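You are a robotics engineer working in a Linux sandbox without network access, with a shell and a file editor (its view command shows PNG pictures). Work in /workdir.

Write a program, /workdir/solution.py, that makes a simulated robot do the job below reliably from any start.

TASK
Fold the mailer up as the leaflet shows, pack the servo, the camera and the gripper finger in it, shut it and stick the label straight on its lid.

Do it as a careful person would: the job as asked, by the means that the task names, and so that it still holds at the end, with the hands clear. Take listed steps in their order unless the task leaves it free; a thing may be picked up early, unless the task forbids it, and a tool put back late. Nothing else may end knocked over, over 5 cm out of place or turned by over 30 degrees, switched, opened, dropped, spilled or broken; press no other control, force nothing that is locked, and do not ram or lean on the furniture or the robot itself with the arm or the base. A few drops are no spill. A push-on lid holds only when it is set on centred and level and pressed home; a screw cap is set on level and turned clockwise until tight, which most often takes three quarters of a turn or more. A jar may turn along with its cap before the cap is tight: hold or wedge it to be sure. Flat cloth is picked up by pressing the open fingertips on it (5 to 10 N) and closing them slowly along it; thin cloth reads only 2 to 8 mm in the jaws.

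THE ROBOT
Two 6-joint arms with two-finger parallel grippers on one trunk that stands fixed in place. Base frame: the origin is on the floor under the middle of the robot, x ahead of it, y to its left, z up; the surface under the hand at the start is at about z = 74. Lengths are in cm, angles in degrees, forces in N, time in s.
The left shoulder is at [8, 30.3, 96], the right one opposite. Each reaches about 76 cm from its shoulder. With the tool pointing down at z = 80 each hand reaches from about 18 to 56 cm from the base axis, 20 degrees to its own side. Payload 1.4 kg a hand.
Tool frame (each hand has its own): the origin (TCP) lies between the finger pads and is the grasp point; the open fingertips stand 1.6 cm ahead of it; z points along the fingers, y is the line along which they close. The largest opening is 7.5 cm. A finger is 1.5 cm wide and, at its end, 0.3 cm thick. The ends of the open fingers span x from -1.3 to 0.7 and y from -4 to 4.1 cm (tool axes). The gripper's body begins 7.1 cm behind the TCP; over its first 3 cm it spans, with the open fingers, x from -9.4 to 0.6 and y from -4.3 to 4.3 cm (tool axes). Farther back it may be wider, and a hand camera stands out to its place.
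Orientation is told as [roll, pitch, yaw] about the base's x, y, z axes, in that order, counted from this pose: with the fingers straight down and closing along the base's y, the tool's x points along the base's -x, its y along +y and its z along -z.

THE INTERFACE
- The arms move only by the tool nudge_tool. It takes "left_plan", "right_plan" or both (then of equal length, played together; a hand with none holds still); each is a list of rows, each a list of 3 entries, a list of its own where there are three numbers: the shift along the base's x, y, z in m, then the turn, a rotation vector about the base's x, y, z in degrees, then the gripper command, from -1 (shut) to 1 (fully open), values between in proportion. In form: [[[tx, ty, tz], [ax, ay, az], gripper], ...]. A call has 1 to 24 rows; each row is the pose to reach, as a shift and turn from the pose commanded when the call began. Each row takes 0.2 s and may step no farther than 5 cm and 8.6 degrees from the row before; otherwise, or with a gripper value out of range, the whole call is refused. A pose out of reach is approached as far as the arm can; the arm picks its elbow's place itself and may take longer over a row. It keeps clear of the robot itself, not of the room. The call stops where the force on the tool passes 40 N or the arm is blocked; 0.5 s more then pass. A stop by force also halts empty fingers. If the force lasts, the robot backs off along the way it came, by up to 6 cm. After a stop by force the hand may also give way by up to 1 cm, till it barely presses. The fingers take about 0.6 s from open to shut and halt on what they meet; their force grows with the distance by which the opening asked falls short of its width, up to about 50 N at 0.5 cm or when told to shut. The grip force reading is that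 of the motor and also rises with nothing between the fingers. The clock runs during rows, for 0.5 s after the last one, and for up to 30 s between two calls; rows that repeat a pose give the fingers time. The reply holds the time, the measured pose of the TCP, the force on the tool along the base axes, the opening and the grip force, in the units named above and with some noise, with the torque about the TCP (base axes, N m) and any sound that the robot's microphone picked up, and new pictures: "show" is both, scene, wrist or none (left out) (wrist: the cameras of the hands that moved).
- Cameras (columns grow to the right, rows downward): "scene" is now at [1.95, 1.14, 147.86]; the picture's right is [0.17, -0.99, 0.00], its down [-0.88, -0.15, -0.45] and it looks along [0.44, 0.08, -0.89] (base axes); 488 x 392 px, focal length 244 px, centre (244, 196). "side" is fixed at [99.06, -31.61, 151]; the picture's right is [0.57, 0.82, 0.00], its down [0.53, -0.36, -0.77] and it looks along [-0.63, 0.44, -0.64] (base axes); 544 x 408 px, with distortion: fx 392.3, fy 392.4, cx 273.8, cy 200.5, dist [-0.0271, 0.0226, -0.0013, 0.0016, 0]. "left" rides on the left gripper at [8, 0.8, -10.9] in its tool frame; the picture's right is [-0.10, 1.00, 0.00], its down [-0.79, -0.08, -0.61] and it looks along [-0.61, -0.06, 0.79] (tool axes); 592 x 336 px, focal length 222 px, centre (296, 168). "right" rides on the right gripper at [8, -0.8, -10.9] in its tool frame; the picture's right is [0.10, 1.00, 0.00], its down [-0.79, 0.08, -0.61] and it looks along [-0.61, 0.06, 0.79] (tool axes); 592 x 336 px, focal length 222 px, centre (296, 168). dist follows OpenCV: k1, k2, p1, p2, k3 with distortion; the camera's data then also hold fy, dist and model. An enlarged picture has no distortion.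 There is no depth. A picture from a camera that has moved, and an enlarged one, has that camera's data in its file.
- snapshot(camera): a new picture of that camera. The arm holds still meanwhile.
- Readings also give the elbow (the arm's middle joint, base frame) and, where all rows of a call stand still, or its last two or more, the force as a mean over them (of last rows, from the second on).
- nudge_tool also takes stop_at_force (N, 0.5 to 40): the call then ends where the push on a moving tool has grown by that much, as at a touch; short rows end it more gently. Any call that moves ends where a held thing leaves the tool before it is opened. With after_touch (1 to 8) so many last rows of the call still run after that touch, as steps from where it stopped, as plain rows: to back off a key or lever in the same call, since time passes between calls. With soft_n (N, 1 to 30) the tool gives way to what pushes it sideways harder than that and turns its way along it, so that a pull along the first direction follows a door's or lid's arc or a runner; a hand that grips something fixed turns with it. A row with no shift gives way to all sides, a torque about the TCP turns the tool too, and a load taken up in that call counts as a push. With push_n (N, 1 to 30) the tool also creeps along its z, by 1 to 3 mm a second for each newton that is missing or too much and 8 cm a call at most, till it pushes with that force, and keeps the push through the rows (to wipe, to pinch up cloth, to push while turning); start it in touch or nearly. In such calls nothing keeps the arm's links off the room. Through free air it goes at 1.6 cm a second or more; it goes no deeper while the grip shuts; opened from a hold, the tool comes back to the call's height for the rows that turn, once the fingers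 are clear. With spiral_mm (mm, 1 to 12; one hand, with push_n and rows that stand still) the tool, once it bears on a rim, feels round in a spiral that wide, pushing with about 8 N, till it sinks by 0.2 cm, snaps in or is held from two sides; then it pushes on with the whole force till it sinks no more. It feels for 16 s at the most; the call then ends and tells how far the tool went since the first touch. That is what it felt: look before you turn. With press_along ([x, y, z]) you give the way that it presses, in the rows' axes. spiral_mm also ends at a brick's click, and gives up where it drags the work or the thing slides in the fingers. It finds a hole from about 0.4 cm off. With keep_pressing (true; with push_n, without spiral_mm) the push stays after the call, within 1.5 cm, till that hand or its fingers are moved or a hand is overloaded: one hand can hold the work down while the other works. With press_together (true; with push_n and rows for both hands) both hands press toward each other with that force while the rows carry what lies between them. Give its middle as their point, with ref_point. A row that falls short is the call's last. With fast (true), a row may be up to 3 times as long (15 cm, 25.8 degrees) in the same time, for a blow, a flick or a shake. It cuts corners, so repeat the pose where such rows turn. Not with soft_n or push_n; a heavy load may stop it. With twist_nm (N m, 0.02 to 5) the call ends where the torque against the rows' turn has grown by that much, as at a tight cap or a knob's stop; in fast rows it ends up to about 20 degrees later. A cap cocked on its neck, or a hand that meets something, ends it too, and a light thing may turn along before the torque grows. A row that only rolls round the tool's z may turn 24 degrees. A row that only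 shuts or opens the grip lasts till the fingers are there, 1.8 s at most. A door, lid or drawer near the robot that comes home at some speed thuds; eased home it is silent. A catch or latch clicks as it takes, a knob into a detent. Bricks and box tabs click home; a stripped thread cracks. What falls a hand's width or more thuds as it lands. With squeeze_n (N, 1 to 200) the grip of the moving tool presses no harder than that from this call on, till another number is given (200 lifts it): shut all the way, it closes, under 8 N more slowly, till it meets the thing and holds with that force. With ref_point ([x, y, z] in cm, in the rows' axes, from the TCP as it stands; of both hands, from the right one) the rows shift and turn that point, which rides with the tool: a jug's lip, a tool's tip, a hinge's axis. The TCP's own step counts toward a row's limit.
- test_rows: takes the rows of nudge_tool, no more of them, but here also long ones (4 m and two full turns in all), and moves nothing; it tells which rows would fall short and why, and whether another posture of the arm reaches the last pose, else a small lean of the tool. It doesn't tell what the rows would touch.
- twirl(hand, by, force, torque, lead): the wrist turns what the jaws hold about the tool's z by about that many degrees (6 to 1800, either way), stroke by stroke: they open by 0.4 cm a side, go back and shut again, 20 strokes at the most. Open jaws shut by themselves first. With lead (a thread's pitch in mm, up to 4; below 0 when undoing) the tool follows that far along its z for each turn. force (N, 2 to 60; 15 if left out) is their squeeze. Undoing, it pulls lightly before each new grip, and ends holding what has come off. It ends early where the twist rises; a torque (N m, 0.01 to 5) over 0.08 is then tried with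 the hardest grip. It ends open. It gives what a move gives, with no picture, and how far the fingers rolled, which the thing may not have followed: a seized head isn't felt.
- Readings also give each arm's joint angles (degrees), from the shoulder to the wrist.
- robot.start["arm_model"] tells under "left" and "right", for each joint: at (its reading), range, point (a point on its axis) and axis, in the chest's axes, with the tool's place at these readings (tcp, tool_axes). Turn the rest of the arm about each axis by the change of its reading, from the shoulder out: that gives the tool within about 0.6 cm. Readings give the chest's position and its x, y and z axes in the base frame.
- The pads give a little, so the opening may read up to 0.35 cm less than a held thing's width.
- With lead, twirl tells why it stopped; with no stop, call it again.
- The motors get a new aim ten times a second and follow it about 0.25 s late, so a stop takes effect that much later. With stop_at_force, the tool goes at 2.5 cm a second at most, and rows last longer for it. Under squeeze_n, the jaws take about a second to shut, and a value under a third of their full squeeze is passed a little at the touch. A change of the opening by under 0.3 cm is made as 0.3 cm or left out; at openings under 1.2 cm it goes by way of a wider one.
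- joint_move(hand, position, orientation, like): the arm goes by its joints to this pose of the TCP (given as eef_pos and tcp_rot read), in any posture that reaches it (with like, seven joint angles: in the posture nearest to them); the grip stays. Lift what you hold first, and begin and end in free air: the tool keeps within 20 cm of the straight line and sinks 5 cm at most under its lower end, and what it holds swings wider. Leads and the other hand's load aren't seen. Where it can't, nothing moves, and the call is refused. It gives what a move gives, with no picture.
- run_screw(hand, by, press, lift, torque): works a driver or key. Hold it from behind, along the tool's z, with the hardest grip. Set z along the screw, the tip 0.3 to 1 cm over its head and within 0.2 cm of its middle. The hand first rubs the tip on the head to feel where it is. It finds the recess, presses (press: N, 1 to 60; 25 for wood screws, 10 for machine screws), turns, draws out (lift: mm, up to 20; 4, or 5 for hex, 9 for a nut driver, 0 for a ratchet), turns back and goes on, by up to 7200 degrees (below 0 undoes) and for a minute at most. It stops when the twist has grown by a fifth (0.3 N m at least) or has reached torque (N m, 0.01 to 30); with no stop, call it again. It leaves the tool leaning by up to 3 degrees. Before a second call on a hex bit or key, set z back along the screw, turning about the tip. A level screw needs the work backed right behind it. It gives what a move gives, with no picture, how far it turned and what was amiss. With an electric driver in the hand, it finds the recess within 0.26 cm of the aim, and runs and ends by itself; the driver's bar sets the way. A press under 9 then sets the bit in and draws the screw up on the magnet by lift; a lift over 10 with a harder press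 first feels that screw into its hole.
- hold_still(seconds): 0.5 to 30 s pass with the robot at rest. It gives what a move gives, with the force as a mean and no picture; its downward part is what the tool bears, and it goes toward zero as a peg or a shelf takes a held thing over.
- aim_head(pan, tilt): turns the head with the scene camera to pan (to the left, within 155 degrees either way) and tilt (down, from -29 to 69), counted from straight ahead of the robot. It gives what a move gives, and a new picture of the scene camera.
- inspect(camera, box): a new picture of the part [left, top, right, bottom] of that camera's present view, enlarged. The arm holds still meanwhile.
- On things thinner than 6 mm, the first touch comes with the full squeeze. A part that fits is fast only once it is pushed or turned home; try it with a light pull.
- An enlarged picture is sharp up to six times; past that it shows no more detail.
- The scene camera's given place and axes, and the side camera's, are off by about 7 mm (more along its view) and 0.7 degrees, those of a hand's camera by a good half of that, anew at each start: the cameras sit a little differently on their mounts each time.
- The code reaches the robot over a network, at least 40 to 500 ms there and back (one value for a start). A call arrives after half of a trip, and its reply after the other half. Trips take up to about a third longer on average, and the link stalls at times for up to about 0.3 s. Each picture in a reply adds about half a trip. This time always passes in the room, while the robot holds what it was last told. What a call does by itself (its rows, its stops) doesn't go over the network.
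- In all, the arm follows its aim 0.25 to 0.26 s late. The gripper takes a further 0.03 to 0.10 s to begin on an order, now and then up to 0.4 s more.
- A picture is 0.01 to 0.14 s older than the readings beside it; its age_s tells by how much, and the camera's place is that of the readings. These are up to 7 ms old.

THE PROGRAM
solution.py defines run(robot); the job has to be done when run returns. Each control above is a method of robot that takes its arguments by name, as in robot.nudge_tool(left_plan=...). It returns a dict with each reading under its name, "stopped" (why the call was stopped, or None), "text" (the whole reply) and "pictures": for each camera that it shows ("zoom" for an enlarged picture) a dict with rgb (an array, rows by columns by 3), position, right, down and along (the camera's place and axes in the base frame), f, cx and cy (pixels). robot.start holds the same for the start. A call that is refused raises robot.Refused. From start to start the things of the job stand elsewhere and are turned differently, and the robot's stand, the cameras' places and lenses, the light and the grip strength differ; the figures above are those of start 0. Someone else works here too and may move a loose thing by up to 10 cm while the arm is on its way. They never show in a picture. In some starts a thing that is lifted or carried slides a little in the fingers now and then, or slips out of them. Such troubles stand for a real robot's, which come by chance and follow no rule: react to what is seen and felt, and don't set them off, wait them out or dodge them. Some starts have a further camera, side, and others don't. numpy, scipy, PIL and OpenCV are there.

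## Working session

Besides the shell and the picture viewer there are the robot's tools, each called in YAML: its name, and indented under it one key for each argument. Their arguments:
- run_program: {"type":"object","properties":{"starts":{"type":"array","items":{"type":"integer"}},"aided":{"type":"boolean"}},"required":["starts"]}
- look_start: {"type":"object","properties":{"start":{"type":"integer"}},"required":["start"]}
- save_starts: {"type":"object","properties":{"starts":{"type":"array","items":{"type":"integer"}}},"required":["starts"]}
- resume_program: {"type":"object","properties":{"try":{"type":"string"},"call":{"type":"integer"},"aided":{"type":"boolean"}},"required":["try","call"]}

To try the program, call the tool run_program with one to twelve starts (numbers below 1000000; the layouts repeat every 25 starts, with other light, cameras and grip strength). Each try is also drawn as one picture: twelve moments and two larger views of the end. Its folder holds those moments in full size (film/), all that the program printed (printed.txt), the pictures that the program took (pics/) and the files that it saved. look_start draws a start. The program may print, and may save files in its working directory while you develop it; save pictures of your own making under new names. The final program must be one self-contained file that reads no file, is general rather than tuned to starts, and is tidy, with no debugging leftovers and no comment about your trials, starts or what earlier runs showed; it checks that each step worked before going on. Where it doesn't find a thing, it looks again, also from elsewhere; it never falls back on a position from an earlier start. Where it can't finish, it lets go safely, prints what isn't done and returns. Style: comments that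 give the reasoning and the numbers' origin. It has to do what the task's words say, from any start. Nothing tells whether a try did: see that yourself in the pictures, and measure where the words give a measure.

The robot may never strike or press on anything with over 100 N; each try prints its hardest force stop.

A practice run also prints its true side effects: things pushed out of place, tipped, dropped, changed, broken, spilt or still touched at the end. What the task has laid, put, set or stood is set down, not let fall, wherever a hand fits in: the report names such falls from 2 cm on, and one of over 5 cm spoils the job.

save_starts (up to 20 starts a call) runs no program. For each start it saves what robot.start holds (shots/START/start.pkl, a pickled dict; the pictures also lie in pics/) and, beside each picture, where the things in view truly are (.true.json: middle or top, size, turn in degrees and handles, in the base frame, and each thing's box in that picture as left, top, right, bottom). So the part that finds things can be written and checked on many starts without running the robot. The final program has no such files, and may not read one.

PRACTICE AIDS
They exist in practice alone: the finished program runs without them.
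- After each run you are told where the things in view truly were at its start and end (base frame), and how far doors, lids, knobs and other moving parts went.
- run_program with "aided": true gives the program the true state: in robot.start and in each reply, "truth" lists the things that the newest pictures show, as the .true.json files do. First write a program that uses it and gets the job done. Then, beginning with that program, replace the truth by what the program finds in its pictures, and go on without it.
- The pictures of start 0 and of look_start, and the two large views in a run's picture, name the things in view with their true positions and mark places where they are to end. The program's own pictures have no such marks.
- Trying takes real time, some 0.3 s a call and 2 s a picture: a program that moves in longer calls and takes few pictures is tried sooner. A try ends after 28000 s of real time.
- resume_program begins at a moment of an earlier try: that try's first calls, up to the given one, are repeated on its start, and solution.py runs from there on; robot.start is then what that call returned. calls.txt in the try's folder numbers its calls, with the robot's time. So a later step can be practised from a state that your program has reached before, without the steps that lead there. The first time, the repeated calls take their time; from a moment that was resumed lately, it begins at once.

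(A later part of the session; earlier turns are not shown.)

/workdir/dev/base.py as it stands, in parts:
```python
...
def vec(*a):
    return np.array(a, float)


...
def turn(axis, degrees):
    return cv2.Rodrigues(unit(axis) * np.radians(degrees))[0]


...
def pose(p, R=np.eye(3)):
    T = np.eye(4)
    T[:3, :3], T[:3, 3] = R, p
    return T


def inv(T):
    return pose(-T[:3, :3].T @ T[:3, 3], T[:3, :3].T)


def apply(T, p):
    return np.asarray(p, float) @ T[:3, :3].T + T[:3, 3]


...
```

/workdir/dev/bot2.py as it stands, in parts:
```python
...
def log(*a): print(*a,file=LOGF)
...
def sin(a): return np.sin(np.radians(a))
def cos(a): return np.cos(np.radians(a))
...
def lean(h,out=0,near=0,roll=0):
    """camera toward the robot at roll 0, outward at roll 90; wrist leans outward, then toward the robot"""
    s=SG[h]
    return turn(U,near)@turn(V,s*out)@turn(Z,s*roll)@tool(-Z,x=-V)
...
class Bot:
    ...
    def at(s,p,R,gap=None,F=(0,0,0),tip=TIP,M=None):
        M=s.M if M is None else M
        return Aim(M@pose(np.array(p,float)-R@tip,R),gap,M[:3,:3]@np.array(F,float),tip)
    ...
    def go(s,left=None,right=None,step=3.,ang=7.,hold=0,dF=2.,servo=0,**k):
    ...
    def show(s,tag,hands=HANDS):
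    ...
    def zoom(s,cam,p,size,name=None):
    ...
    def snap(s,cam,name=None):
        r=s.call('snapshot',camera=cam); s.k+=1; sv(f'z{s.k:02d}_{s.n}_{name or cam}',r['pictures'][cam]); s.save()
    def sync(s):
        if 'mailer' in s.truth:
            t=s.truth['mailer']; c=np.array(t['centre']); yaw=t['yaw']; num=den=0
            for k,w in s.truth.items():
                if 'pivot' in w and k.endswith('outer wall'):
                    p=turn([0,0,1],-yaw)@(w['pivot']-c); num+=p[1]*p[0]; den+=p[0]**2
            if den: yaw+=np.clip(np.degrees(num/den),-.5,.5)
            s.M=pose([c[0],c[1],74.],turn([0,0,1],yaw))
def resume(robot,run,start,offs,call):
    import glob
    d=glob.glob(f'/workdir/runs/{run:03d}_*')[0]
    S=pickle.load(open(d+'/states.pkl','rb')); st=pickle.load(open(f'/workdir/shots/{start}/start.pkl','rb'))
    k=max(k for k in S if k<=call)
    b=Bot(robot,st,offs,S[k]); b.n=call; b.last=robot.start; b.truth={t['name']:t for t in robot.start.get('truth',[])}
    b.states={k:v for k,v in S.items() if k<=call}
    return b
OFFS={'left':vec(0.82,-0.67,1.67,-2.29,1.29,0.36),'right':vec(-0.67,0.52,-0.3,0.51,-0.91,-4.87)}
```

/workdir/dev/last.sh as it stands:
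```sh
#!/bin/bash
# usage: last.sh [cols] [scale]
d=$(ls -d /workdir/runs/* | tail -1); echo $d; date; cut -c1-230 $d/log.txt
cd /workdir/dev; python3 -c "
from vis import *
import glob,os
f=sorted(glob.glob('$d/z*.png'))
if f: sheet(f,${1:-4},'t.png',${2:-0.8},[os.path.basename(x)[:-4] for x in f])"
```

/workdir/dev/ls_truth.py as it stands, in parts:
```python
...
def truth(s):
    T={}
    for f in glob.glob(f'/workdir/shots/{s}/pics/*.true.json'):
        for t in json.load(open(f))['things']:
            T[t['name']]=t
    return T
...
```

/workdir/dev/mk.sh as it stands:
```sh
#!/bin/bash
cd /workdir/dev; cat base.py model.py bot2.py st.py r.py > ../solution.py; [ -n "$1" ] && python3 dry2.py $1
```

```bash
cd /workdir; cat dev/st.py
```

```text
def lift_sides(b,goal):
    gap=2; f=11
    def aim(h,u,z,F=(0,0),M=None):
        R=lean(h,out=8); return b.at([SG[h]*u,0,z],R,gap,[-SG[h]*F[0],0,F[1]],vec(0,SG[h]*np.sign(R[0,1])*gap/2,1.6),M)
    def both(pts,**k): b.go(**{h:[aim(h,*p) for p in pts] for h in HANDS},**k)
    both([(25.2,12),(25.2,1.5)]); both([(25.2,0,(0,-2.5))],step=0.35); b.show('down')
    both([(23.9,0,(2,-2.5)),(23.6,0,(f,-2))],step=0.5,dF=1.5); b.show('push')
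    def arc(an,f=f):
        T=min(3.5,an/8); return 17+6.6*cos(an),6.8*sin(an),(f*cos(an)+T*sin(an),-f*sin(an)+T*cos(an))
    both([arc(an) for an in (3,6,9,12,15,18,21)],step=0.5); b.show('arc21')
    b.M=goal; both([arc(21)],step=1,ang=2); b.show('carried')
    for a in ((24,27,30,34,38),(42,46,50),(55,60)):
        both([arc(an) for an in a],step=0.5); b.show(f'arc{a[-1]}')
    both([(21,5.6,(2,0)),(23,5),(25,6),(25,9)],step=1.); b.show('off')
def holder(b,h,u,v,f,out=25,near=0,roll=0,z=0.28):
    R=lean(h,out,near,roll)
    b.go(**{h:[b.at([u,v,9],R,0),b.at([u,v,z+1.2],R,0)]})
    b.go(**{h:[b.at([u,v,z],R,0,[0,0,-2]),b.at([u,v,z],R,0,[0,0,-f])]},step=0.5,dF=3); b.show('hold',[h])
def unhold(b,h,up=9):
    a=b.aim[h]
    b.go(**{h:[Aim(a.T,a.gap,(0,0,0),a.tip),Aim(pose([0,0,up])@a.T,a.gap,(0,0,0),a.tip)]},dF=4)
def back_ears(b):
    def aim(h,u,z,F=(0,0),gap=2,out=8):
        R=lean(h,out=out); return b.at([SG[h]*u,9,z],R,gap,[-SG[h]*F[0],0,F[1]],vec(0,SG[h]*np.sign(R[0,1])*gap/2,1.6))
    def both(pts,**k): b.go(**{h:[aim(h,*p) for p in pts] for h in HANDS},**k)
    both([(17,12),(16.6,1.5)]); both([(16.6,0,(0,-2.5))],step=0.35); b.show('down')
    both([(15.3,0,(2,-2.5)),(15.1,0,(7.5,-2))],step=0.5,dF=1.5); b.show('push')
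    def arc(a): return 9.49+5.6*cos(a),5.8*sin(a),(np.interp(a,[0,15,25,40,60],[7.5,7.5,5.5,3.5,2.5]),np.interp(a,[0,6,30],[-1,0.3,0.5]))
    for k in ((3,6,9,12,15,18,21),(25,30,35,40),(47,55,62)):
        both([arc(a) for a in k],step=0.5); b.expect(Lbe=k[-1],Rbe=k[-1]); b.show(f'arc{k[-1]}')
    both([(14.5,5,(0.5,0)),(17,4.5)],step=1.); b.expect(Lbe=28,Rbe=28); b.show('off')
    def P(a,F=0):
        return 9.49+4.3*cos(a)+0.5*sin(a),0.14+4.3*sin(a)-0.5*cos(a),(F*sin(a),F*cos(a)),0,np.interp(a,[45,110],[8,20])
    both([(16.5,4.5,(0,0),0),(16.3,1.2,(0,0),0)],step=1.5); b.show('beside')
    for k in (((14.6,1.5,(1,0.3),0),(13.3,2.4,(1.5,0.5),0),(11.8,3.6,(1.8,0.4),0),P(90,2)),(P(110,2.2),P(130,2.3),P(150,2.4)),(P(162,2.5),P(172,2.5))):
        both(k,step=1,hold=1); b.show('fold')
    both([P(a,F) for a,F in ((160,2),(140,1.3),(120,0.7),(100,0),(80,0))]+[(13,11,(0,0),0)],step=2); b.expect(Lbe=93,Rbe=93); b.show('off')
def front_wall(b,top=148):
    h='right'; u=2.2
    def E(v,z,F=(0,0),gap=2):
        R=lean(h,0,7,90); return b.at([u,v,z],R,gap,[0,*F],vec(0,-np.sign(R[1,1])*gap/2,1.6))
    def P(al,F=0,r=5.6):
        n=vec(0,sin(al),cos(al))
        return b.at(vec(np.interp(al,[60,110],[u,4.5]),-6.15-r*cos(al),0.14+r*sin(al))-0.45*n,lean(h,np.interp(al,[60,110],[0,25]),np.interp(al,[60,150],[7,3]),90),0,F*n)
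    H=b.aim['left']
    def go(pts,**k): b.go(right=pts,left=[Aim(H.T,0,H.F-0.8*a.F*vec(1,1,0)) for a in pts],**k)
    b.go(right=[E(-12,10),E(-14.2,5),E(-14.2,1.5)]); b.go(right=E(-14.2,0,(0,-2.5)),step=0.35); b.show('down')
    go([E(-13,0,(2,-2.5)),E(-12.8,0,(14,-2))],step=0.5,dF=1.5); b.show('push')
    def arc(a): return E(-6.15-6.65*cos(a),6.8*sin(a),(np.interp(a,[0,15,25,35,50],[14,14,11,8,6]),np.interp(a,[0,10,20,50],[-1,0.5,1,0.5])))
    for k in ((3,6,9,12),(15,18,21,25),(30,35,40,45,50)):
        go([arc(a) for a in k],step=0.5); b.expect(F=k[-1]); b.show(f'arc{k[-1]}')
    go([E(-12,4.5,(1,0)),E(-14,4.5)],step=1.5); b.go(right=[E(-13.6,4.5,gap=0),E(-13.5,0.7,gap=0)],step=1.5); b.expect(F=20); b.show('before',[h])
    b.go(right=[E(-12.6,0.9,(2.5,0.5),0),E(-11.7,2.5,(3,1.5),0),E(-10.4,3.8,(3,1.5),0)],step=1); b.show('lift',[h])
    for al in (65,90,115,135,top):
        b.go(right=P(al,np.interp(al,[65,135,150],[3.3,4.5,9])),step=1.5,hold=1); b.expect(F=al); b.show(f'fold{al}',[h])
    b.go(right=[P(al,F) for al,F in ((135,3),(110,1.5),(85,0),(65,0))],step=2); b.expect(F=80); b.show('up',[h])
    b.go(right=b.at([8,-10,11],lean(h,20,5,90),0)); b.show('off',[h])
def wall_hold(b,h,F0=79,f=10,goal=None):
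    s=SG[h]
    def pin(gap,r=5.3,F=0,back=0):
        R=lean(h,22,90-F0,90); return b.at(vec(s*6,-6.15-r*cos(F0),0.14+r*sin(F0))-back*R[:,2],R,gap,[0,0,-F],vec(0,0,0))
    b.go(**{h:[pin(4.5,back=6),pin(4.5)]}); b.show('astride',[h])
    b.go(**{h:pin(0)},hold=2)
    if goal is not None: b.M=goal; b.go(**{h:pin(0)},step=1,ang=2,hold=1)
    b.go(**{h:pin(0,F=f)},dF=3); b.show('hold',[h])
    def free():
        b.go(**{h:pin(0)},dF=4); b.go(**{h:pin(2.5)},hold=1); b.go(**{h:pin(2.5,back=6)}); b.show('free',[h])
    return free
def front_ear(b,h,e0,F0=79,top=168):
    s=SG[h]; name=h[0].upper()+'fe'
    W=b.M@about([0,-6.15,0.14],U,90-F0)
    def P(a,F=0,z=3.6,r=4.0,off=0.9):
        d=vec(s*cos(a),sin(a),0); n=vec(-s*sin(a),cos(a),0)
        R=lean(h,np.interp(a,[0,90,170],[32,30,20]),np.interp(a,[0,90,160],[0,-5,-10]),np.interp(a,[60,140],[90,0]))
        return b.at(vec(s*9.49,-6.15,z)+r*d-np.interp(a,[110,160],[off,off*0.9])*n,R,0,F*n,M=W)
    a=P(e0,off=2.2)
    b.go(**{h:[Aim(pose(-7*a.T[:3,2])@a.T,0),a]}); b.show('behind',[h]); last=e0
    for a in (45,90,130,top):
        b.expect(**{name:a})
        b.go(**{h:[P(x,np.interp(x,[e0,e0+15,170],[0,1.5,2.5])) for x in np.arange(a,last,-12)[::-1]]},step=2); b.show(f'ear{a}',[h]); last=a
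    b.go(**{h:[P(a,F) for a,F in ((165,2),(150,1.5),(135,1),(120,0.6),(105,0),(90,0))]},step=2); b.expect(**{name:92}); b.show('back',[h])
    a=P(90,off=1.4); b.go(**{h:[a,Aim(pose(-9*a.T[:3,2])@a.T,0)]}); b.show('off',[h])
def back_wall(b,mid=42,top=92):
    def pin(h,B,phi,gap,F=0,back=0):
        R=lean(h,0,phi-90); a=b.at(vec(SG[h]*9.45,9.5,4.3)-back*R[:,2],R,gap,tip=vec(0,0,0),M=b.M@about([0,6.15,0.14],U,B)); a.F=vec(0,0,-F); return a
    def take(h,B,phi):
        b.go(**{h:[pin(h,B,phi+8,3.5,back=5),pin(h,B,phi,3.5)]}); b.show('astride',[h])
        b.go(**{h:pin(h,B,phi,0)},hold=2); b.show('pinch',[h])
    take('right',0,90)
    b.go(right=[pin('right',B,90,0,4) for B in np.linspace(0,mid,6)[1:]],step=1.5); b.expect(B=mid); b.show('mid')
    take('left',mid,47)
    b.go(right=pin('right',mid,90,3),left=pin('left',mid,47,0,4),hold=1); b.go(right=[pin('right',mid,70,3.5,back=6),b.at([20,-3,14],lean('right',15,15),3.5)])
    b.go(left=[pin('left',B,47,0,5) for B in np.linspace(mid,top,6)[1:]],step=1.5); b.expect(B=90); b.show('up')
    b.go(left=pin('left',top,47,0,12),dF=3); b.show('hold')
def side_wall(b,h,near=30,v=-1.5):
    s=SG[h]; k=h[0].upper()
    def pin(to,ab,gap,F=(0,0),back=0):
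        r=3.9+back
        u,z=9.83+7.4*cos(to)+r*cos(ab),0.15+7.4*sin(to)+r*sin(ab)
        R=lean(h,90-ab); n=R[:,1]*np.sign(R[0,1]); R=turn(n,near)@R
        return b.at([s*u,v,z],R,gap,[-s*F[0],0,F[1]])
    b.go(**{h:[pin(0,65,5,back=7),pin(0,58,5,back=-0.8)]}); b.show('astride',[h])
    b.go(**{h:pin(0,62,0,back=-0.5)},hold=2); b.show('pinch',[h])
    for to,ab in ((20,70),(45,82),(62,92),(76,100)):
        b.go(**{h:pin(to,ab,0,(2.5*sin(to),2.5*cos(to)),-0.5)},step=1.5); b.expect(**{k+'o':to,k+'i':ab-to}); b.show(f'up{to}',[h])
    b.go(**{h:pin(48,85,0)},step=1.5); b.jaws(**{h:3}); b.go(**{h:pin(48,85,3,back=5)}); b.expect(**{k+'o':44,k+'i':38}); b.show('free',[h])
PALM=vec(0.6,0,-7.1)
def tuck(b,h,near=45,v=2.8):
    s=SG[h]; k=h[0].upper()
    def tips(I,O,F=(0,0),v=v,near=near):
        I,O=np.array(I),np.array(O); d=O-I; m=(I+O)/2
        R=lean(h,np.degrees(np.arctan2(-d[1],d[0]))); n=R[:,1]*np.sign(R[0,1]); R=turn(n,near)@R
        return b.at([s*m[0],v,m[1]],R,min(7.5,np.hypot(*d)),[-s*F[0],0,F[1]])
    def go(tag,pts,**k): b.go(**{h:[tips(*p) for p in pts]},**k); b.show(tag,[h])
    go('behind',[((19.5,16),(22,15.5),(0,0),1,35),((19.5,8),(22,7.3))])
    go('push',[((15.5,8.3),(20.5,6),(0.5,0)),((12,9.1),(17.2,5.5),(1.3,0))],step=1.5); b.expect(**{k+'o':85,k+'i':40})
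    go('push',[((9,9.4),(14.2,5.7),(2,-0.5))],step=1.5)
    go('push',[((6.8,9.2),(11.6,5.4),(2.5,-1))],step=1.5)
    for psi,O,F in ((160,(10.4,4.6),(3,-2)),(180,(10,4.2),(3,-3)),(200,(10,3.8),(3,-3)),(220,(10,3.3),(3,-3)),(240,(10,3),(2.5,-4)),(255,(10,2.8),(2,-4))):
        I=9.5+4.3*cos(psi)+0.2*sin(psi),6.9+4.3*sin(psi)-0.2*cos(psi)
        b.expect(**{k+'o':90,k+'t':(psi-90)/2,k+'i':(psi-90)/2})
        go(f'over{psi}',[(I,O,F)],step=1,hold=1)
    seat(b,h,v+(lean(h,0,near)@(PALM-TIP))[1]+0.6)
def seat(b,h,v0):
    s=SG[h]
    def P(z,gap,F,near=54): return b.at([s*9.5,v0,z],lean(h,0,near),gap,[-s*1,0,-F],PALM)
    b.go(**{h:P(7.3,1.7,10,52)},step=0.5,hold=1); b.show('palm',[h])
    b.heard=''
    for i in range(3):
        b.go(**{h:P(7.3,0,8)},hold=4,squeeze_n=7,dF=5); b.show('close',[h])
        for F in (22,30):
            b.go(**{h:P(7.1,0,F)},hold=5,dF=3); b.show(f'press{F}',[h])
            if 'click' in b.heard: break
        b.go(**{h:P(7.1,1.5,30)},hold=8); b.show('loose',[h])
        if 'click' in b.heard: break
    b.go(**{h:P(7.5,2.5,0)},dF=5,squeeze_n=200); b.show('open',[h])
def grip_wall(b,h,f=10,v=-1):
    s=SG[h]
    def pin(gap,F=0,z=4.5): return b.at([s*9.5,v,z],lean(h,0,25),gap,[0,0,-F],vec(0,0,0))
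    b.go(**{h:pin(2.5)}); b.go(**{h:pin(0)},hold=2); b.go(**{h:pin(0,f)},dF=3); b.show('grip',[h])
    def free():
        b.go(**{h:pin(0)},dF=4); b.go(**{h:pin(3)},hold=1); b.go(**{h:b.at([s*9.5,v-3,11],lean(h,0,25),3)}); b.show('free',[h])
    return free
def let_ear(b):
    h='left'; a=b.aim[h]
    b.go(left=Aim(a.T,0,(0,0,0),a.tip),dF=4); b.jaws(left=2.5,hold=1); b.show('let')
    b.go(left=[Aim(pose([0,0,6.5])@a.T,2.5),b.at([-20,-3,14],lean(h,15,25),3.5)]); b.show('away')
def lid_frame(b,phi): return b.M@about([0,6.15,6.95],U,phi)
def wing_pin(b,h,w,gap,back=0,F=0,phi=0,n=42):
    s=SG[h]; R=turn(Z,-s*w)@lean(h,n,0,90)
    a=b.at(vec(s*(8.72+4.4*cos(w)),6.15-4.4*sin(w),15.1)-back*R[:,2],R,gap,tip=vec(0,0,0),M=lid_frame(b,phi)); a.F=vec(0,0,-F); return a
def wings(b,goal,top=94,end=38):
    def both(pts,**k): b.go(**{h:[wing_pin(b,h,*p) for p in pts] for h in HANDS},**k)
    both([(0,3.5,7),(0,3.5)]); b.show('astride')
    both([(0,0)],hold=2); b.show('pinch')
    M0=b.M
    for w in (35,70,top):
        b.M=between(M0,goal,w/top)
        both([(w,0,0,1)],step=1.5); b.expect(Lw=w,Rw=w); b.show(f'wing{w}')
    for k in ((5,10,15),(20,25),(30,),(34,end)):
        both([(top,0,0,2.5,phi) for phi in k],step=1.5); b.expect(lid=k[-1]); b.show(f'lid{k[-1]}')
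def crease(phi): return vec(0,6.15-11.94*sin(phi),6.95+11.94*cos(phi))
def flap_pin(b,phi,t,gap,back=0,F=(0,0),r=3.6):
    th=phi+t; d=vec(0,-sin(th),cos(th)); dip=np.interp(th,[38,65,100],[4.5,3,1.5])
    R=turn(Z,-1.5*back)@tool(vec(-cos(dip),0,-sin(dip)),x=d)
    return b.at(crease(phi)+r*d+vec(8.3+back,0,0),R,gap,[0,F[0],-F[1]],vec(0,0,0))
def astride(b,phi,t,r=5.0,lift=0,more=0,up=0,F=(0,0),u=1):
    th=phi+t; C=crease(phi)
    A=C+r*vec(0,-sin(th),cos(th))+(0.14+more)*vec(0,cos(th),sin(th)); B=C+2.6*vec(0,sin(phi),-cos(phi))+(0.14+lift+more)*vec(0,cos(phi),sin(phi))
    d=B-A; gap=min(7.5,np.linalg.norm(d)); n=max(12,np.degrees(np.arctan2(d[2],d[1]))); R=lean('right',12,n,90)
    return b.at(A+vec(u,gap/2*cos(n),gap/2*sin(n))-up*R[:,2],R,gap,[0,F[0],-F[1]])
def backstop(b,F=0,off=0,z=4.5,u=1):
    return b.at([u,6.75+off,z],lean('left',45,-10,90),0,[0,-F,0])
def flap(b,phi=38,top=104):
    h='right'
    b.go(right=wing_pin(b,h,91,0,0,0,phi),left=wing_pin(b,'left',93,0,0,5,phi))
    b.go(right=wing_pin(b,h,90,1.5,0,0,phi),hold=1)
    b.go(right=wing_pin(b,h,90,1.5,3.3,0,phi,34)); b.show('free')
    b.go(right=b.at([16,-7,15],lean(h,25,50,20),3))
    b.go(right=b.swing(h,flap_pin(b,phi,0,3,6),[10,10,140,-50,12,105])); b.show('beside')
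    b.go(right=flap_pin(b,phi,0,3)); b.show('astride')
    b.go(right=flap_pin(b,phi,0,0),hold=2); b.show('pinch')
    b.go(right=flap_pin(b,phi,0,0,0,(0,1)),left=wing_pin(b,'left',91,0,0,0,phi))
    b.go(left=wing_pin(b,'left',90,1.5,0,0,phi),hold=1)
    b.go(left=wing_pin(b,'left',90,1.5,3.3,0,phi,34)); b.show('free')
    b.go(left=[b.at([-16,-7,14],lean('left',25,45,25),0),b.at([-15,7,12],lean('left',35,0,80),0),backstop(b,0,1.5,8,-1.5),backstop(b,0,0.8),backstop(b,0,0.1)]); b.show('behind')
    for p,t,f in ((40,22,2),(42,50,2),(42,75,2),(42,top,2),(40,75,1),(38,52,0)):
        b.go(right=flap_pin(b,p,t,0,0,(f,f/2)),left=backstop(b,f*0.8),step=1.5,hold=1,servo=0.6); b.expect(lid=p,tuck=t); b.show(f'flap{t}')
    b.go(right=flap_pin(b,37,49,2.5),left=backstop(b,0,0.3),hold=2); b.show('open')
    b.go(right=flap_pin(b,37,49,2.5,6)); b.show('free')
def shut(b):
    h='right'
    b.go(right=b.swing(h,astride(b,40,48,lift=2,up=4,u=17),[20,27,99,30,70,-61])); b.go(right=astride(b,40,48,lift=2,up=4)); b.show('over'); b.zoom('side',[0,3,8],40)
    for ph,t,r,lift,F in ((40,50,5,2,(0,0.5)),(42,65,5,1.5,(0.5,1.5)),(44,80,5,0.8,(1.5,2.5)),(46,95,5,0.3,(2.5,2.5)),(48,108,5,0,(2.5,2.5)),(51,118,4.7,0,(2,2.5)),(58,118,4.4,0,(2,3)),(64,116,4,0,(2,3)),(70,112,3.3,0,(2,3))):
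        b.go(right=astride(b,ph,t,r,lift,F=F),left=backstop(b,F[0]*0.6),step=0.7,hold=1,servo=0.6); b.expect(lid=ph,tuck=t); b.show(f'tuck{t} {ph}')
    b.zoom('side',[0,3,8],40)
    b.go(right=astride(b,70,112,3.3,more=0.8),left=backstop(b,0,0.5),hold=2); b.show('let')
    b.go(right=astride(b,70,112,3.3,more=0.8,up=4),hold=1); b.show('up')
    def top(ph,F,off=0,u=1): return b.at(crease(ph)+2*vec(0,sin(ph),-cos(ph))+vec(u,0,0.2+off),lean(h,20,10,90),0,[0,0,-F])
    b.go(right=[top(67,0,4),top(67,0,1)]); b.show('over')
    for ph,F in ((72,2),(80,4),(88,6),(90,12),(90,20)):
        b.go(right=top(ph,F),step=0.7,hold=1); b.expect(lid=ph,tuck=180-ph); b.show(f'shut{ph}')
    b.go(right=[top(90,0),top(90,0,6)],left=backstop(b,0,1.5,9,-5),dF=5); b.show('up')
```

```bash
cd /workdir; cut -c1-400 runs/059*/log.txt | tail -22; ls runs/059*; cat runs/059*/printed.txt | tail; python3 -c "
import json
t=json.load(open('shots/9/pics/'+[f for f in __import__('os').listdir('shots/9/pics') if 'scene.true' in f][0]))
for x in (t if isinstance(t,list) else t.get('things',t)): print(x)
"
```

```text
   label {'centre': [33.1, -38.2, 82.1], 'size': [6.0, 8.0, 0.0], 'yaw': -105.0, 'tilt': 0, 'foot_top_z': [81.5, 82.7]}
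231 lift  r[ 0.  -1.   1.5] e[ 0. -0.  0.] F[-1. -3.  0.] g4.01 
232 pic 4 None 
   label {'centre': [33.2, -38.3, 82.4], 'size': [6.0, 8.0, 0.0], 'yaw': -105.0, 'tilt': 0, 'foot_top_z': [81.5, 83.2]}
233 pinch  r[-0.  -2.1  0.8] e[-0.   0.4  0.4] F[-0.  1.  0.] g0.03 
234 pic 5 None 
   label {'centre': [33.3, -38.3, 82.6], 'size': [6.0, 8.0, 0.0], 'yaw': -105.0, 'tilt': 0, 'foot_top_z': [81.5, 83.8]}
236 peel  r[ 0.2 -2.5  1.4] e[ 0.2 -0.3 -0.1] F[-1.  0. -2.] g0.03 
237 pic 7 None 
   label {'centre': [32.9, -38.2, 83.0], 'size': [6.0, 8.0, 0.0], 'yaw': -105.0, 'tilt': 14, 'foot_top_z': [81.5, 84.4]}
238 peel  r[ 0.2 -1.6  2.9] e[ 0.2 -0.3 -0.1] F[-1.  0. -1.] g0.03 
239 pic 8 None 
   label {'centre': [33.5, -38.4, 83.7], 'size': [6.0, 8.0, 0.0], 'yaw': -105.0, 'tilt': 32, 'foot_top_z': [81.5, 85.9]}
240 peel  r[ 0.2 -0.6  4.4] e[ 0.2 -0.3 -0.1] F[-0.  1. -1.] g0.03 
241 pic 9 None 
   label {'centre': [34.0, -38.5, 84.5], 'size': [6.0, 8.0, 0.0], 'yaw': -105.0, 'tilt': 48, 'foot_top_z': [81.5, 87.4]}
242 peel  r[0.3 0.3 5.9] e[ 0.3 -0.2 -0.1] F[ 0. -1. -1.] g0.03 
243 pic 10 None 
   label {'centre': [34.2, -38.6, 85.5], 'size': [6.0, 8.0, 0.0], 'yaw': -105.0, 'tilt': 59, 'foot_top_z': [82.0, 88.9]}
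244 peel  r[0.1 0.3 8.9] e[ 0.1 -0.2 -0.1] F[ 1. -0. -2.] g0.03 
245 pic 11 None 
   label {'centre': [34.2, -38.6, 88.4], 'size': [6.0, 8.0, 0.0], 'yaw': -105.0, 'tilt': 60, 'foot_top_z': [85.0, 91.8]}
calls.txt
film
film.png
log.txt
pics
printed.txt
solution.py
states.pkl
z01_226_side.png
z02_228_side.png
z03_230_side.png
z04_232_side.png
z05_234_side.png
z06_235_right.png
z07_237_side.png
z08_239_side.png
z09_241_side.png
z10_243_side.png
z11_245_side.png
z12_246_right.png
{'name': 'mailer', 'centre': [41.5, -2.2, 74.1], 'size': [19.6, 12.3, 0.3], 'yaw': -100.0, 'tilt': 0, 'foot_top_z': [74.0, 74.3], 'box': [218, 170, 272, 204]}
{'name': 'servo', 'centre': [28.5, 40.4, 74.9], 'size': [5.4, 4.2, 1.8], 'yaw': 28.0, 'tilt': 0, 'foot_top_z': [74.0, 75.8], 'box': [123, 213, 138, 229]}
{'name': 'mailer inside', 'top': [41.9, -2.3, 74.3], 'size': [15.2, 9.6], 'yaw': -100.0}
{'name': 'camera', 'centre': [27.8, 25.1, 74.9], 'size': [6.8, 3.4, 1.8], 'yaw': 112.0, 'tilt': 0, 'foot_top_z': [74.0, 75.8], 'box': [162, 214, 183, 229]}
{'name': 'gripper finger', 'centre': [45.3, 44.8, 74.9], 'size': [8.0, 2.9, 1.8], 'yaw': 16.0, 'tilt': 0, 'foot_top_z': [74.0, 75.8], 'box': [123, 171, 132, 192]}
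{'name': 'label', 'centre': [33.0, -38.2, 81.5], 'size': [6.0, 8.0, 0.0], 'yaw': -105.0, 'tilt': 0, 'foot_top_z': [81.5, 81.6], 'box': [341, 183, 359, 207]}
{'name': 'mailer left front ear', 'centre': [34.4, 11.6, 74.1], 'handles': [[35.2, 13.6, 74.1]], 'moves': 'turns', 'axis': [0.98, -0.18, 0.0], 'pivot': [33.7, 8.9, 74.1], 'now': -0.0, 'shut_open': [90.0, 0.0], 'box': [202, 196, 219, 213]}
{'name': 'label feeder', 'centre': [37.1, -39.3, 77.7], 'size': [12.0, 11.8, 7.5], 'yaw': -105.0, 'tilt': 0, 'foot_top_z': [74.0, 81.5], 'box': [325, 168, 367, 208]}
{'name': 'mailer left inner wall', 'centre': [45.2, 18.1, 74.1], 'handles': [[45.7, 20.7, 74.1]], 'moves': 'turns', 'axis': [0.98, -0.18, 0.0], 'pivot': [44.6, 14.8, 74.1], 'now': 0.0, 'shut_open': [90.0, 0.0], 'box': [183, 167, 206, 194]}
{'name': 'mailer left wall top', 'centre': [44.5, 14.5, 74.1], 'moves': 'turns', 'axis': [0.98, -0.18, 0.0], 'pivot': [44.5, 14.2, 74.1], 'now': 0.0, 'shut_open': [90.0, 0.0], 'box': [200, 169, 208, 194]}
{'name': 'mailer left outer wall', 'centre': [43.9, 10.8, 74.1], 'moves': 'turns', 'axis': [0.98, -0.18, 0.0], 'pivot': [43.3, 7.5, 74.1], 'now': 0.0, 'shut_open': [90.0, 0.0], 'box': [201, 168, 224, 197]}
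{'name': 'mailer front wall', 'centre': [32.1, -0.5, 74.1], 'moves': 'turns', 'axis': [0.18, 0.98, 0.0], 'pivot': [35.5, -1.1, 74.1], 'now': 0.0, 'shut_open': [90.0, 0.0], 'box': [215, 197, 268, 221]}
{'name': 'mailer left back ear', 'centre': [53.0, 8.2, 74.1], 'handles': [[53.0, 10.4, 74.1]], 'moves': 'turns', 'axis': [0.98, -0.18, 0.0], 'pivot': [52.7, 5.4, 74.1], 'now': 0.0, 'shut_open': [90.0, 0.0], 'box': [212, 157, 228, 170]}
{'name': 'mailer right inner wall', 'centre': [37.8, -22.5, 74.1], 'handles': [[37.3, -25.1, 74.1]], 'moves': 'turns', 'axis': [-0.98, 0.18, 0.0], 'pivot': [38.4, -19.2, 74.1], 'now': 0.0, 'shut_open': [90.0, 0.0], 'box': [289, 179, 308, 208]}
{'name': 'mailer right wall top', 'centre': [38.5, -18.9, 74.1], 'moves': 'turns', 'axis': [-0.98, 0.18, 0.0], 'pivot': [38.5, -18.5, 74.1], 'now': 0.0, 'shut_open': [90.0, 0.0], 'box': [287, 179, 290, 206]}
{'name': 'mailer back wall', 'centre': [50.9, -3.9, 74.1], 'moves': 'turns', 'axis': [-0.18, -0.98, 0.0], 'pivot': [47.6, -3.3, 74.1], 'now': -0.0, 'shut_open': [90.0, 0.0], 'box': [225, 157, 272, 176]}
```

```bash
cd /workdir; cat dev/hand.py dev/clear.py dev/dry2.py dev/dry.py dev/vis.py
```

```text
from base import *
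import pickle
from scipy.spatial import cKDTree
ST=pickle.load(open('/workdir/shots/9/start.pkl','rb'))
CH={h:Chain(ST['arm_model'][h],np.array(ST['chest position'])) for h in HANDS}
def boxpts(lo,hi,s=0.7):
    g=np.stack(np.meshgrid(*[np.linspace(a,b,max(2,int((b-a)/s)+1)) for a,b in zip(lo,hi)],indexing='ij'),-1).reshape(-1,3)
    return g[((np.abs(g-lo)<1e-6)|(np.abs(g-hi)<1e-6)).any(1)]
def cyl(a,b,r,s=1.0):
    a=np.array(a,float);b=np.array(b,float);d=unit(b-a);x=unit(np.cross(d,[0.3,0.5,0.8]));y=np.cross(d,x)
    t=np.linspace(0,2*np.pi,int(6.3*r/s),endpoint=False)
    ring=np.outer(np.cos(t),x)+np.outer(np.sin(t),y)
    return np.vstack([a+l*d+r*ring for l in np.linspace(0,np.linalg.norm(b-a),int(np.linalg.norm(b-a)/s)+2)]+[e+k*r*ring for e in (a,b) for k in (0,.35,.7)])
def finger(sg,gap):
    P=[]
    for z in np.arange(1.6,-7.1,-0.4):
        x0=np.interp(-z,[-1.6,-1.2,3.4,4.5,7.1],[-0.4,-1.0,-5,-9.4,-9.4]); th=np.interp(-z,[-1.6,7.1],[0.3,1.8])
        for x in np.linspace(x0,0.65,max(3,int((0.65-x0)/0.5))): P+=[(x,sg*gap/2,z),(x,sg*(gap/2+th),z)]
    return np.array(P)
def parts(h,gap=0):
    s=1 if h=='left' else -1
    return dict(fa=finger(1,gap),fb=finger(-1,gap),body=boxpts(vec(-9.4,-4.3,-10.1),vec(0.6,4.3,-7.1)),motor=cyl([-4.4,0,-10],[-4.4,0,-19],3.2),
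                cam=boxpts(vec(6.3,s*0.8-2.1,-14.5),vec(10.3,s*0.8+2.1,-10.5)),stalk=cyl([0,0,-11],[7,0,-13],1))
def arm(h,q,gap=0):
    T,p,a=CH[h].forward(q); o={k:apply(T,v) for k,v in parts(h,gap).items()}
    o['fore']=cyl(p[2],p[3],3.8,1.5); o['upper']=cyl(p[1],p[2],4,1.5); o['w4']=cyl(p[3]-3.5*a[3],p[3]+3.5*a[3],3.3); o['w5']=cyl(p[4]-3*a[4],p[4]+6*a[4],3.5)
    return o
def dist(A,B):
    best=(99,)
    for kb,b in B.items():
        t=cKDTree(b)
        for ka,a in A.items():
            d=t.query(a)[0].min()
            if d<best[0]: best=(round(d,1),ka,kb)
    return best
exec(open('/workdir/dev/base.py').read()); exec(open('/workdir/dev/model.py').read())
import hand
from scipy.spatial import cKDTree
def cloud(A):
    o={}
    for k,T in frames(A).items():
        poly=PANELS[k][3]; lo,hi=poly.min(0),poly.max(0)
        g=np.stack(np.meshgrid(np.linspace(lo[0],hi[0],int((hi[0]-lo[0])/0.3)+2),np.linspace(lo[1],hi[1],int((hi[1]-lo[1])/0.3)+2)),-1).reshape(-1,2)
        c=poly.astype(np.float32)
        g=np.array([p for p in g if cv2.pointPolygonTest(c,tuple(map(float,p)),True)>-0.02])
        o[k]=apply(T,np.c_[g,np.full(len(g),0.14)])
    return o
def report(h,T,M,A,gap=0,q=None,lim=1.5,skip=()):
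    """T: tool pose in the base frame"""
    q0=hand.CH[h].at.copy() if q is None else q
    T0=hand.CH[h].forward(q0)[0]; q=q0
    for t in np.linspace(0.1,1,10): q,e=hand.CH[h].solve(between(T0,T,t),q)
    parts=hand.arm(h,q,gap); o=[]
    if e>0.1: o.append(f'UNREACH {e:.1f}')
    C=cloud(A)
    for kp,p in parts.items():
        pm=apply(inv(M),p)
        if kp in ('fa','fb'): pm=pm[np.linalg.norm(p-apply(T,[0,0,1.6]),axis=1)>2.0+gap/2]
        for kc,c in C.items():
            if kc in skip: continue
            d=cKDTree(c).query(pm)[0].min()
            if d<lim: o.append(f'{kp}-{kc} {d:.1f}')
        if pm[:,2].min()<lim: o.append(f'{kp}-table {pm[:,2].min():.1f}')
        db=np.hypot(np.maximum(p[:,0]-15,0),np.maximum(p[:,2]-89.5,0)).min()
        if db<1 and kp not in('upper','fore'): o.append(f'{kp}-beam {db:.1f}')
    return q,parts,o
# dry run of a resumed experiment: the fake robot starts from the saved command
import sys,re,pickle,glob
src=open('/workdir/dev/dry.py').read().rsplit('R=Fake',1)[0]; exec(src)
m=re.search(r'resume\(robot,(\d+),(\d+),\w+,(\d+)\)',open('/workdir/dev/r.py').read())
R=Fake(int(m[2]) if m else int(sys.argv[1]))
if m:
    S=pickle.load(open(glob.glob(f'/workdir/runs/{int(m[1]):03d}_*')[0]+'/states.pkl','rb')); k=max(k for k in S if k<=int(m[3]))
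    for h in HANDS:
        T0=R.T[h]
        for t in np.linspace(0,1,20): R.q[h]=R.ch[h].solve(between(T0,S[k][0][h],t),R.q[h])[0]
        R.T[h]=S[k][0][h]
    R.nudge_tool(left_plan=[[[0,0,0],[0,0,0],S[k][1]['left'][1]/3.75-1]],right_plan=[[[0,0,0],[0,0,0],S[k][1]['right'][1]/3.75-1]]); R.start=dict(R.r); R.__dict__['n']=k
runpy.run_path('/workdir/solution.py')['run'](R); print('dry ok',R.r['t'])
import sys,pickle,os,runpy,numpy as np
sys.path.insert(0,'/workdir/dev')
from base import *
import hand
np.set_printoptions(legacy='1.25')
class Fake:
    class Refused(Exception): pass
    def __init__(s,n):
        s.start=pickle.load(open(f'/workdir/shots/{n}/start.pkl','rb')); s.r=dict(s.start); s.r['text']=''
        s.ch={h:Chain(s.start['arm_model'][h],np.array(s.start['chest position'])) for h in HANDS}
        s.T={h:pose(s.r[h+'_eef_pos'],from_rpy(s.r[h+'_tcp_rot'])) for h in HANDS}
        s.q={h:np.array(s.r[h+'_joint angles'])[[0,1,3,4,5,6]] for h in HANDS}
    def nudge_tool(s,left_plan=None,right_plan=None,**k):
        s.r=dict(s.r)
        for h,pl in (('left',left_plan),('right',right_plan)):
            if pl is None: continue
            T0=s.T[h]
            for i,(d,a,g) in enumerate(pl):
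                T=pose(T0[:3,3]+100*np.array(d),from_rotvec(a)@T0[:3,:3]); q,e=s.ch[h].solve(T,s.q[h])
                if e>0.1: print('ROW SHORT',h,i,T[:3,3].round(1),q.round(0),e)
                s.T[h],s.q[h]=T,q
            s.r[h+'_eef_pos']=T[:3,3].tolist(); s.r[h+'_tcp_rot']=to_rpy(T[:3,:3]).tolist(); s.r[h+'_joint angles']=np.insert(q,2,0).tolist(); s.r[h+'_finger_gap']=3.75*(g+1)
        s.n=getattr(s,'cnt',0) if False else s.__dict__.get('n',0)+1
        A={h:hand.arm(h,s.q[h],s.r[h+'_finger_gap']) for h in HANDS}; d=hand.dist(A['left'],A['right'])
        if d[0]<3: print('NEAR',s.n,d)
        s.r['t']+=0.5+0.2*len(left_plan or right_plan)
        return s.r
    def __getattr__(s,n):
        def f(**k):
            r=dict(s.r); r['pictures']=dict(s.start['pictures'],zoom=s.start['pictures']['scene']); return r
        return f
os.makedirs('/tmp/dry',exist_ok=True); os.chdir('/tmp/dry')
R=Fake(int(sys.argv[1])); runpy.run_path('/workdir/solution.py')['run'](R); print('dry ok',R.r['t'])
from base import *
def cam_T(P): return pose(P['position'],np.c_[P['right'],P['down'],P['along']])
def proj(P,X,T=None):
    T=cam_T(P) if T is None else T
    c=(np.asarray(X,float)-T[:3,3])@T[:3,:3]
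    return c[...,:2]/c[...,2:]*P['f']+[P['cx'],P['cy']]
def sheet(ims,cols,name,scale=1.,labels=None):
    ims=[cv2.imread(i) if isinstance(i,str) else i for i in ims]
    h,w=ims[0].shape[:2]; h=int(h*scale); w=int(w*scale)
    ims=[cv2.resize(i,(w,h),interpolation=cv2.INTER_AREA if scale<1 else cv2.INTER_CUBIC) for i in ims]
    for k,i in enumerate(ims): cv2.putText(i,str(labels[k] if labels else k),(4,16),0,0.5,(0,255,255),1)
    while len(ims)%cols: ims.append(np.zeros_like(ims[0]))
    cv2.imwrite(name,np.vstack([np.hstack(ims[r:r+cols]) for r in range(0,len(ims),cols)]))
def rect(P,T,ra,rb,S=30,a=0,b=1,off=0,grid=2,gamma=0.7,cT=None):
    A,B=np.meshgrid(np.arange(ra[0],ra[1],1/S),np.arange(rb[1],rb[0],-1/S))
    X=np.zeros(A.shape+(3,)); X[...,a]=A; X[...,b]=B; X[...,3-a-b]=off
    uv=proj(P,apply(T,X),cT).astype(np.float32)
    im=cv2.remap(P['rgb'][:,:,::-1],uv[...,0]-.5,uv[...,1]-.5,cv2.INTER_CUBIC)
    im=(255*(im/255.)**gamma).astype(np.uint8)
    if grid:
        for x in range(int(ra[0]),int(ra[1])+1):
            if x%grid==0:
                c=int(round((x-ra[0])*S)); im[:,min(c,im.shape[1]-1)]=im[:,min(c,im.shape[1]-1)]*0.75; cv2.putText(im,str(x),(c+2,12),0,0.4,(0,0,255),1)
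        for y in range(int(rb[0]),int(rb[1])+1):
            if y%grid==0:
                c=int(round((rb[1]-y)*S)); im[min(c,im.shape[0]-1)]=im[min(c,im.shape[0]-1)]*0.75; cv2.putText(im,str(y),(2,c-2),0,0.4,(0,0,255),1)
    return im
```

```bash
cd /workdir; cat > dev/r.py <<'E'
def lab(b): 
    t=b.truth.get('label')
    if t: log('   label',apply(inv(b.M),t['centre']).round(2),{k:v for k,v in t.items() if k not in('name','box','centre')})
def run(robot):
    b=resume(robot,59,9,OFFS,246); b.mute='F B Lo Ro Lt Rt Li Ri Lfe Rfe Lbe Rbe Lw Rw'.split()
    b.M=pose([43.5,-2.8,74],turn(Z,-92)); h='right'; b.A.update(F=90,B=90,lid=90,tuck=90,Lw=90,Rw=90,Lo=90,Ro=90,Lt=90,Rt=90,Li=90,Ri=90,Lfe=90,Rfe=90,Lbe=90,Rbe=90)
    u0=2.5; top=6.9
    def H(v,z,near=68,gap=0,F=0):
        return b.at(vec(u0,v,z)+gap/2*vec(0,cos(near),sin(near)),lean(h,0,near,90),gap,[0,0,-F])
    def L(u,v,z,F=0): return b.at([u,v,z],lean('left',30,-5,90),0,[0,0,-F])
    def pic(): b.zoom('side',[2,-2,8],22); lab(b)
    b.go(right=[b.at([18,-3,17],lean(h,0,45,90),0),H(-1.8,13)],left=L(-4,5,14)); b.go(right=H(-1.8,11),servo=0.8); b.show('over'); b.sync(); pic(); b.snap('right')
    b.go(right=H(-1.75,top+2.4),step=0.4,servo=0.6); b.show('touch',[h]); pic()
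    b.go(right=H(-2.05,top+1.3),step=0.4,servo=0.6); b.show('lay',[h]); pic()
    b.go(right=H(-2.15,top+0.6),step=0.4,servo=0.6); b.show('lay',[h]); pic()
    b.go(left=[L(u0,3,top+3),L(u0,3,top+0.5)],step=1.5); b.go(left=L(u0,3,top,4),step=0.3,hold=1); b.show('press'); pic()
    b.go(left=L(u0,1,top,4),step=0.5); b.show('wipe'); pic()
    b.go(right=H(-2.15,top+0.6,gap=1.0),hold=2); b.show('open'); pic()
    b.go(right=H(-5.5,top+0.9,gap=1.0),step=0.5); b.show('out'); pic()
    b.go(right=H(-9,top+3,gap=1.0),step=1.5); 
    b.go(left=L(u0,-3.6,top,4),step=0.5); b.show('wipe'); pic()
    b.go(left=[L(u0,-3.6,top,0),L(u0,-3.6,top+5)]); b.go(left=L(-15,0,top+9)); pic(); b.zoom('scene',[0,0,7],25); lab(b)
E
dev/mk.sh; cd dev; CLEAR=1 python3 dry2.py 9
```

```text
over l [] [ 28.  56.  42.  72.  61. -60.]
over r [] [ 58.  33. 130. -34. 143. -57.]
touch r [] [ 58.  37. 129. -38. 143. -57.]
lay r [] [ 58.  39. 130. -40. 143. -57.]
lay r ['fa-lid 0.5'] [ 58.  40. 130. -41. 144. -57.]
press l [] [ 36.  61.  50.  56.  63. -52.]
press r ['fa-lid 0.5'] [ 58.  40. 130. -41. 144. -57.]
NEAR 254 (2.6, 'fb', 'fb')
wipe l [] [ 37.  55.  61.  50.  63. -50.]
wipe r ['fa-lid 0.5'] [ 58.  40. 130. -41. 144. -57.]
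NEAR 255 (2.0, 'fb', 'fb')
open l [] [ 37.  55.  61.  50.  63. -50.]
open r ['fa-lid 0.6'] [ 58.  40. 129. -40. 143. -57.]
out l [] [ 37.  55.  61.  50.  63. -50.]
out r [] [ 63.  37. 133. -36. 147. -51.]
wipe l [] [ 40.  45.  79.  40.  64. -47.]
wipe r ['motor-beam 0.0', 'w5-beam 0.0'] [ 68.  30. 134. -24. 151. -43.]
dry ok 22.5
```

```bash
cd /workdir; sed -i 's/b.go(right=H(-9,top+3,gap=1.0),step=1.5); /b.go(right=b.at([10,-7,12],lean(h,0,50,90),1),step=1.5)/' dev/r.py; dev/mk.sh; cd dev; CLEAR=1 python3 dry2.py 9 | tail -3
```

```text
wipe l [] [ 40.  45.  79.  40.  64. -47.]
wipe r [] [ 54.   9. 141.  -4. 129. -47.]
dry ok 23.1
```

resume_program:
  try: "059"
  call: 246
  aided: true

```text
refused: try: one of 048_start9, 049_start9, 050_start9, 051_start9, 052_start9, 053_start9, 054_start9, 055_start9, 056_start9, 057_start9, 058_start9, 059_start9
```

```bash
cd /workdir; dev/last.sh
```

```text
/workdir/runs/059_start9
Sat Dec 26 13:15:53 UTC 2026
223 over  r[ 0.1 -3.9  6. ] e[ 0.1 -0.1 -0.1] F[0. 2. 1.] g4.00 tuck=88.5 M=[43.5, -2.8, 74.1],-92.0,0
225 before  r[ 0.1 -4.  -0.6] e[ 0.1 -0.5 -0.5] F[-0. -1. -1.] g4.00 tuck=88.5 M=[43.5, -2.8, 74.1],-92.0,0
226 pic 1 None 
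   label {'centre': [33.0, -38.2, 81.5], 'size': [6.0, 8.0, 0.0], 'yaw': -105.0, 'tilt': 0, 'foot_top_z': [81.5, 81.6]}
227 under  r[ 0.1 -1.5 -0. ] e[0.1 0.1 0.1] F[-0. -2.  0.] g4.01 
228 pic 2 None 
   label {'centre': [33.0, -38.2, 81.6], 'size': [6.0, 8.0, 0.0], 'yaw': -105.0, 'tilt': 0, 'foot_top_z': [81.5, 81.7]}
229 lift  r[-0.  -1.3  1. ] e[-0.   0.1  0.2] F[ 0. -1. -1.] g4.00 
230 pic 3 None 
   label {'centre': [33.1, -38.2, 82.1], 'size': [6.0, 8.0, 0.0], 'yaw': -105.0, 'tilt': 0, 'foot_top_z': [81.5, 82.7]}
231 lift  r[ 0.  -1.   1.5] e[ 0. -0.  0.] F[-1. -3.  0.] g4.01 
232 pic 4 None 
   label {'centre': [33.2, -38.3, 82.4], 'size': [6.0, 8.0, 0.0], 'yaw': -105.0, 'tilt': 0, 'foot_top_z': [81.5, 83.2]}
233 pinch  r[-0.  -2.1  0.8] e[-0.   0.4  0.4] F[-0.  1.  0.] g0.03 
234 pic 5 None 
   label {'centre': [33.3, -38.3, 82.6], 'size': [6.0, 8.0, 0.0], 'yaw': -105.0, 'tilt': 0, 'foot_top_z': [81.5, 83.8]}
236 peel  r[ 0.2 -2.5  1.4] e[ 0.2 -0.3 -0.1] F[-1.  0. -2.] g0.03 
237 pic 7 None 
   label {'centre': [32.9, -38.2, 83.0], 'size': [6.0, 8.0, 0.0], 'yaw': -105.0, 'tilt': 14, 'foot_top_z': [81.5, 84.4]}
238 peel  r[ 0.2 -1.6  2.9] e[ 0.2 -0.3 -0.1] F[-1.  0. -1.] g0.03 
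239 pic 8 None 
   label {'centre': [33.5, -38.4, 83.7], 'size': [6.0, 8.0, 0.0], 'yaw': -105.0, 'tilt': 32, 'foot_top_z': [81.5, 85.9]}
240 peel  r[ 0.2 -0.6  4.4] e[ 0.2 -0.3 -0.1] F[-0.  1. -1.] g0.03 
241 pic 9 None 
   label {'centre': [34.0, -38.5, 84.5], 'size': [6.0, 8.0, 0.0], 'yaw': -105.0, 'tilt': 48, 'foot_top_z': [81.5, 87.4]}
242 peel  r[0.3 0.3 5.9] e[ 0.3 -0.2 -0.1] F[ 0. -1. -1.] g0.03 
243 pic 10 None 
   label {'centre': [34.2, -38.6, 85.5], 'size': [6.0, 8.0, 0.0], 'yaw': -105.0, 'tilt': 59, 'foot_top_z': [82.0, 88.9]}
244 peel  r[0.1 0.3 8.9] e[ 0.1 -0.2 -0.1] F[ 1. -0. -2.] g0.03 
245 pic 11 None 
   label {'centre': [34.2, -38.6, 88.4], 'size': [6.0, 8.0, 0.0], 'yaw': -105.0, 'tilt': 60, 'foot_top_z': [85.0, 91.8]}
```

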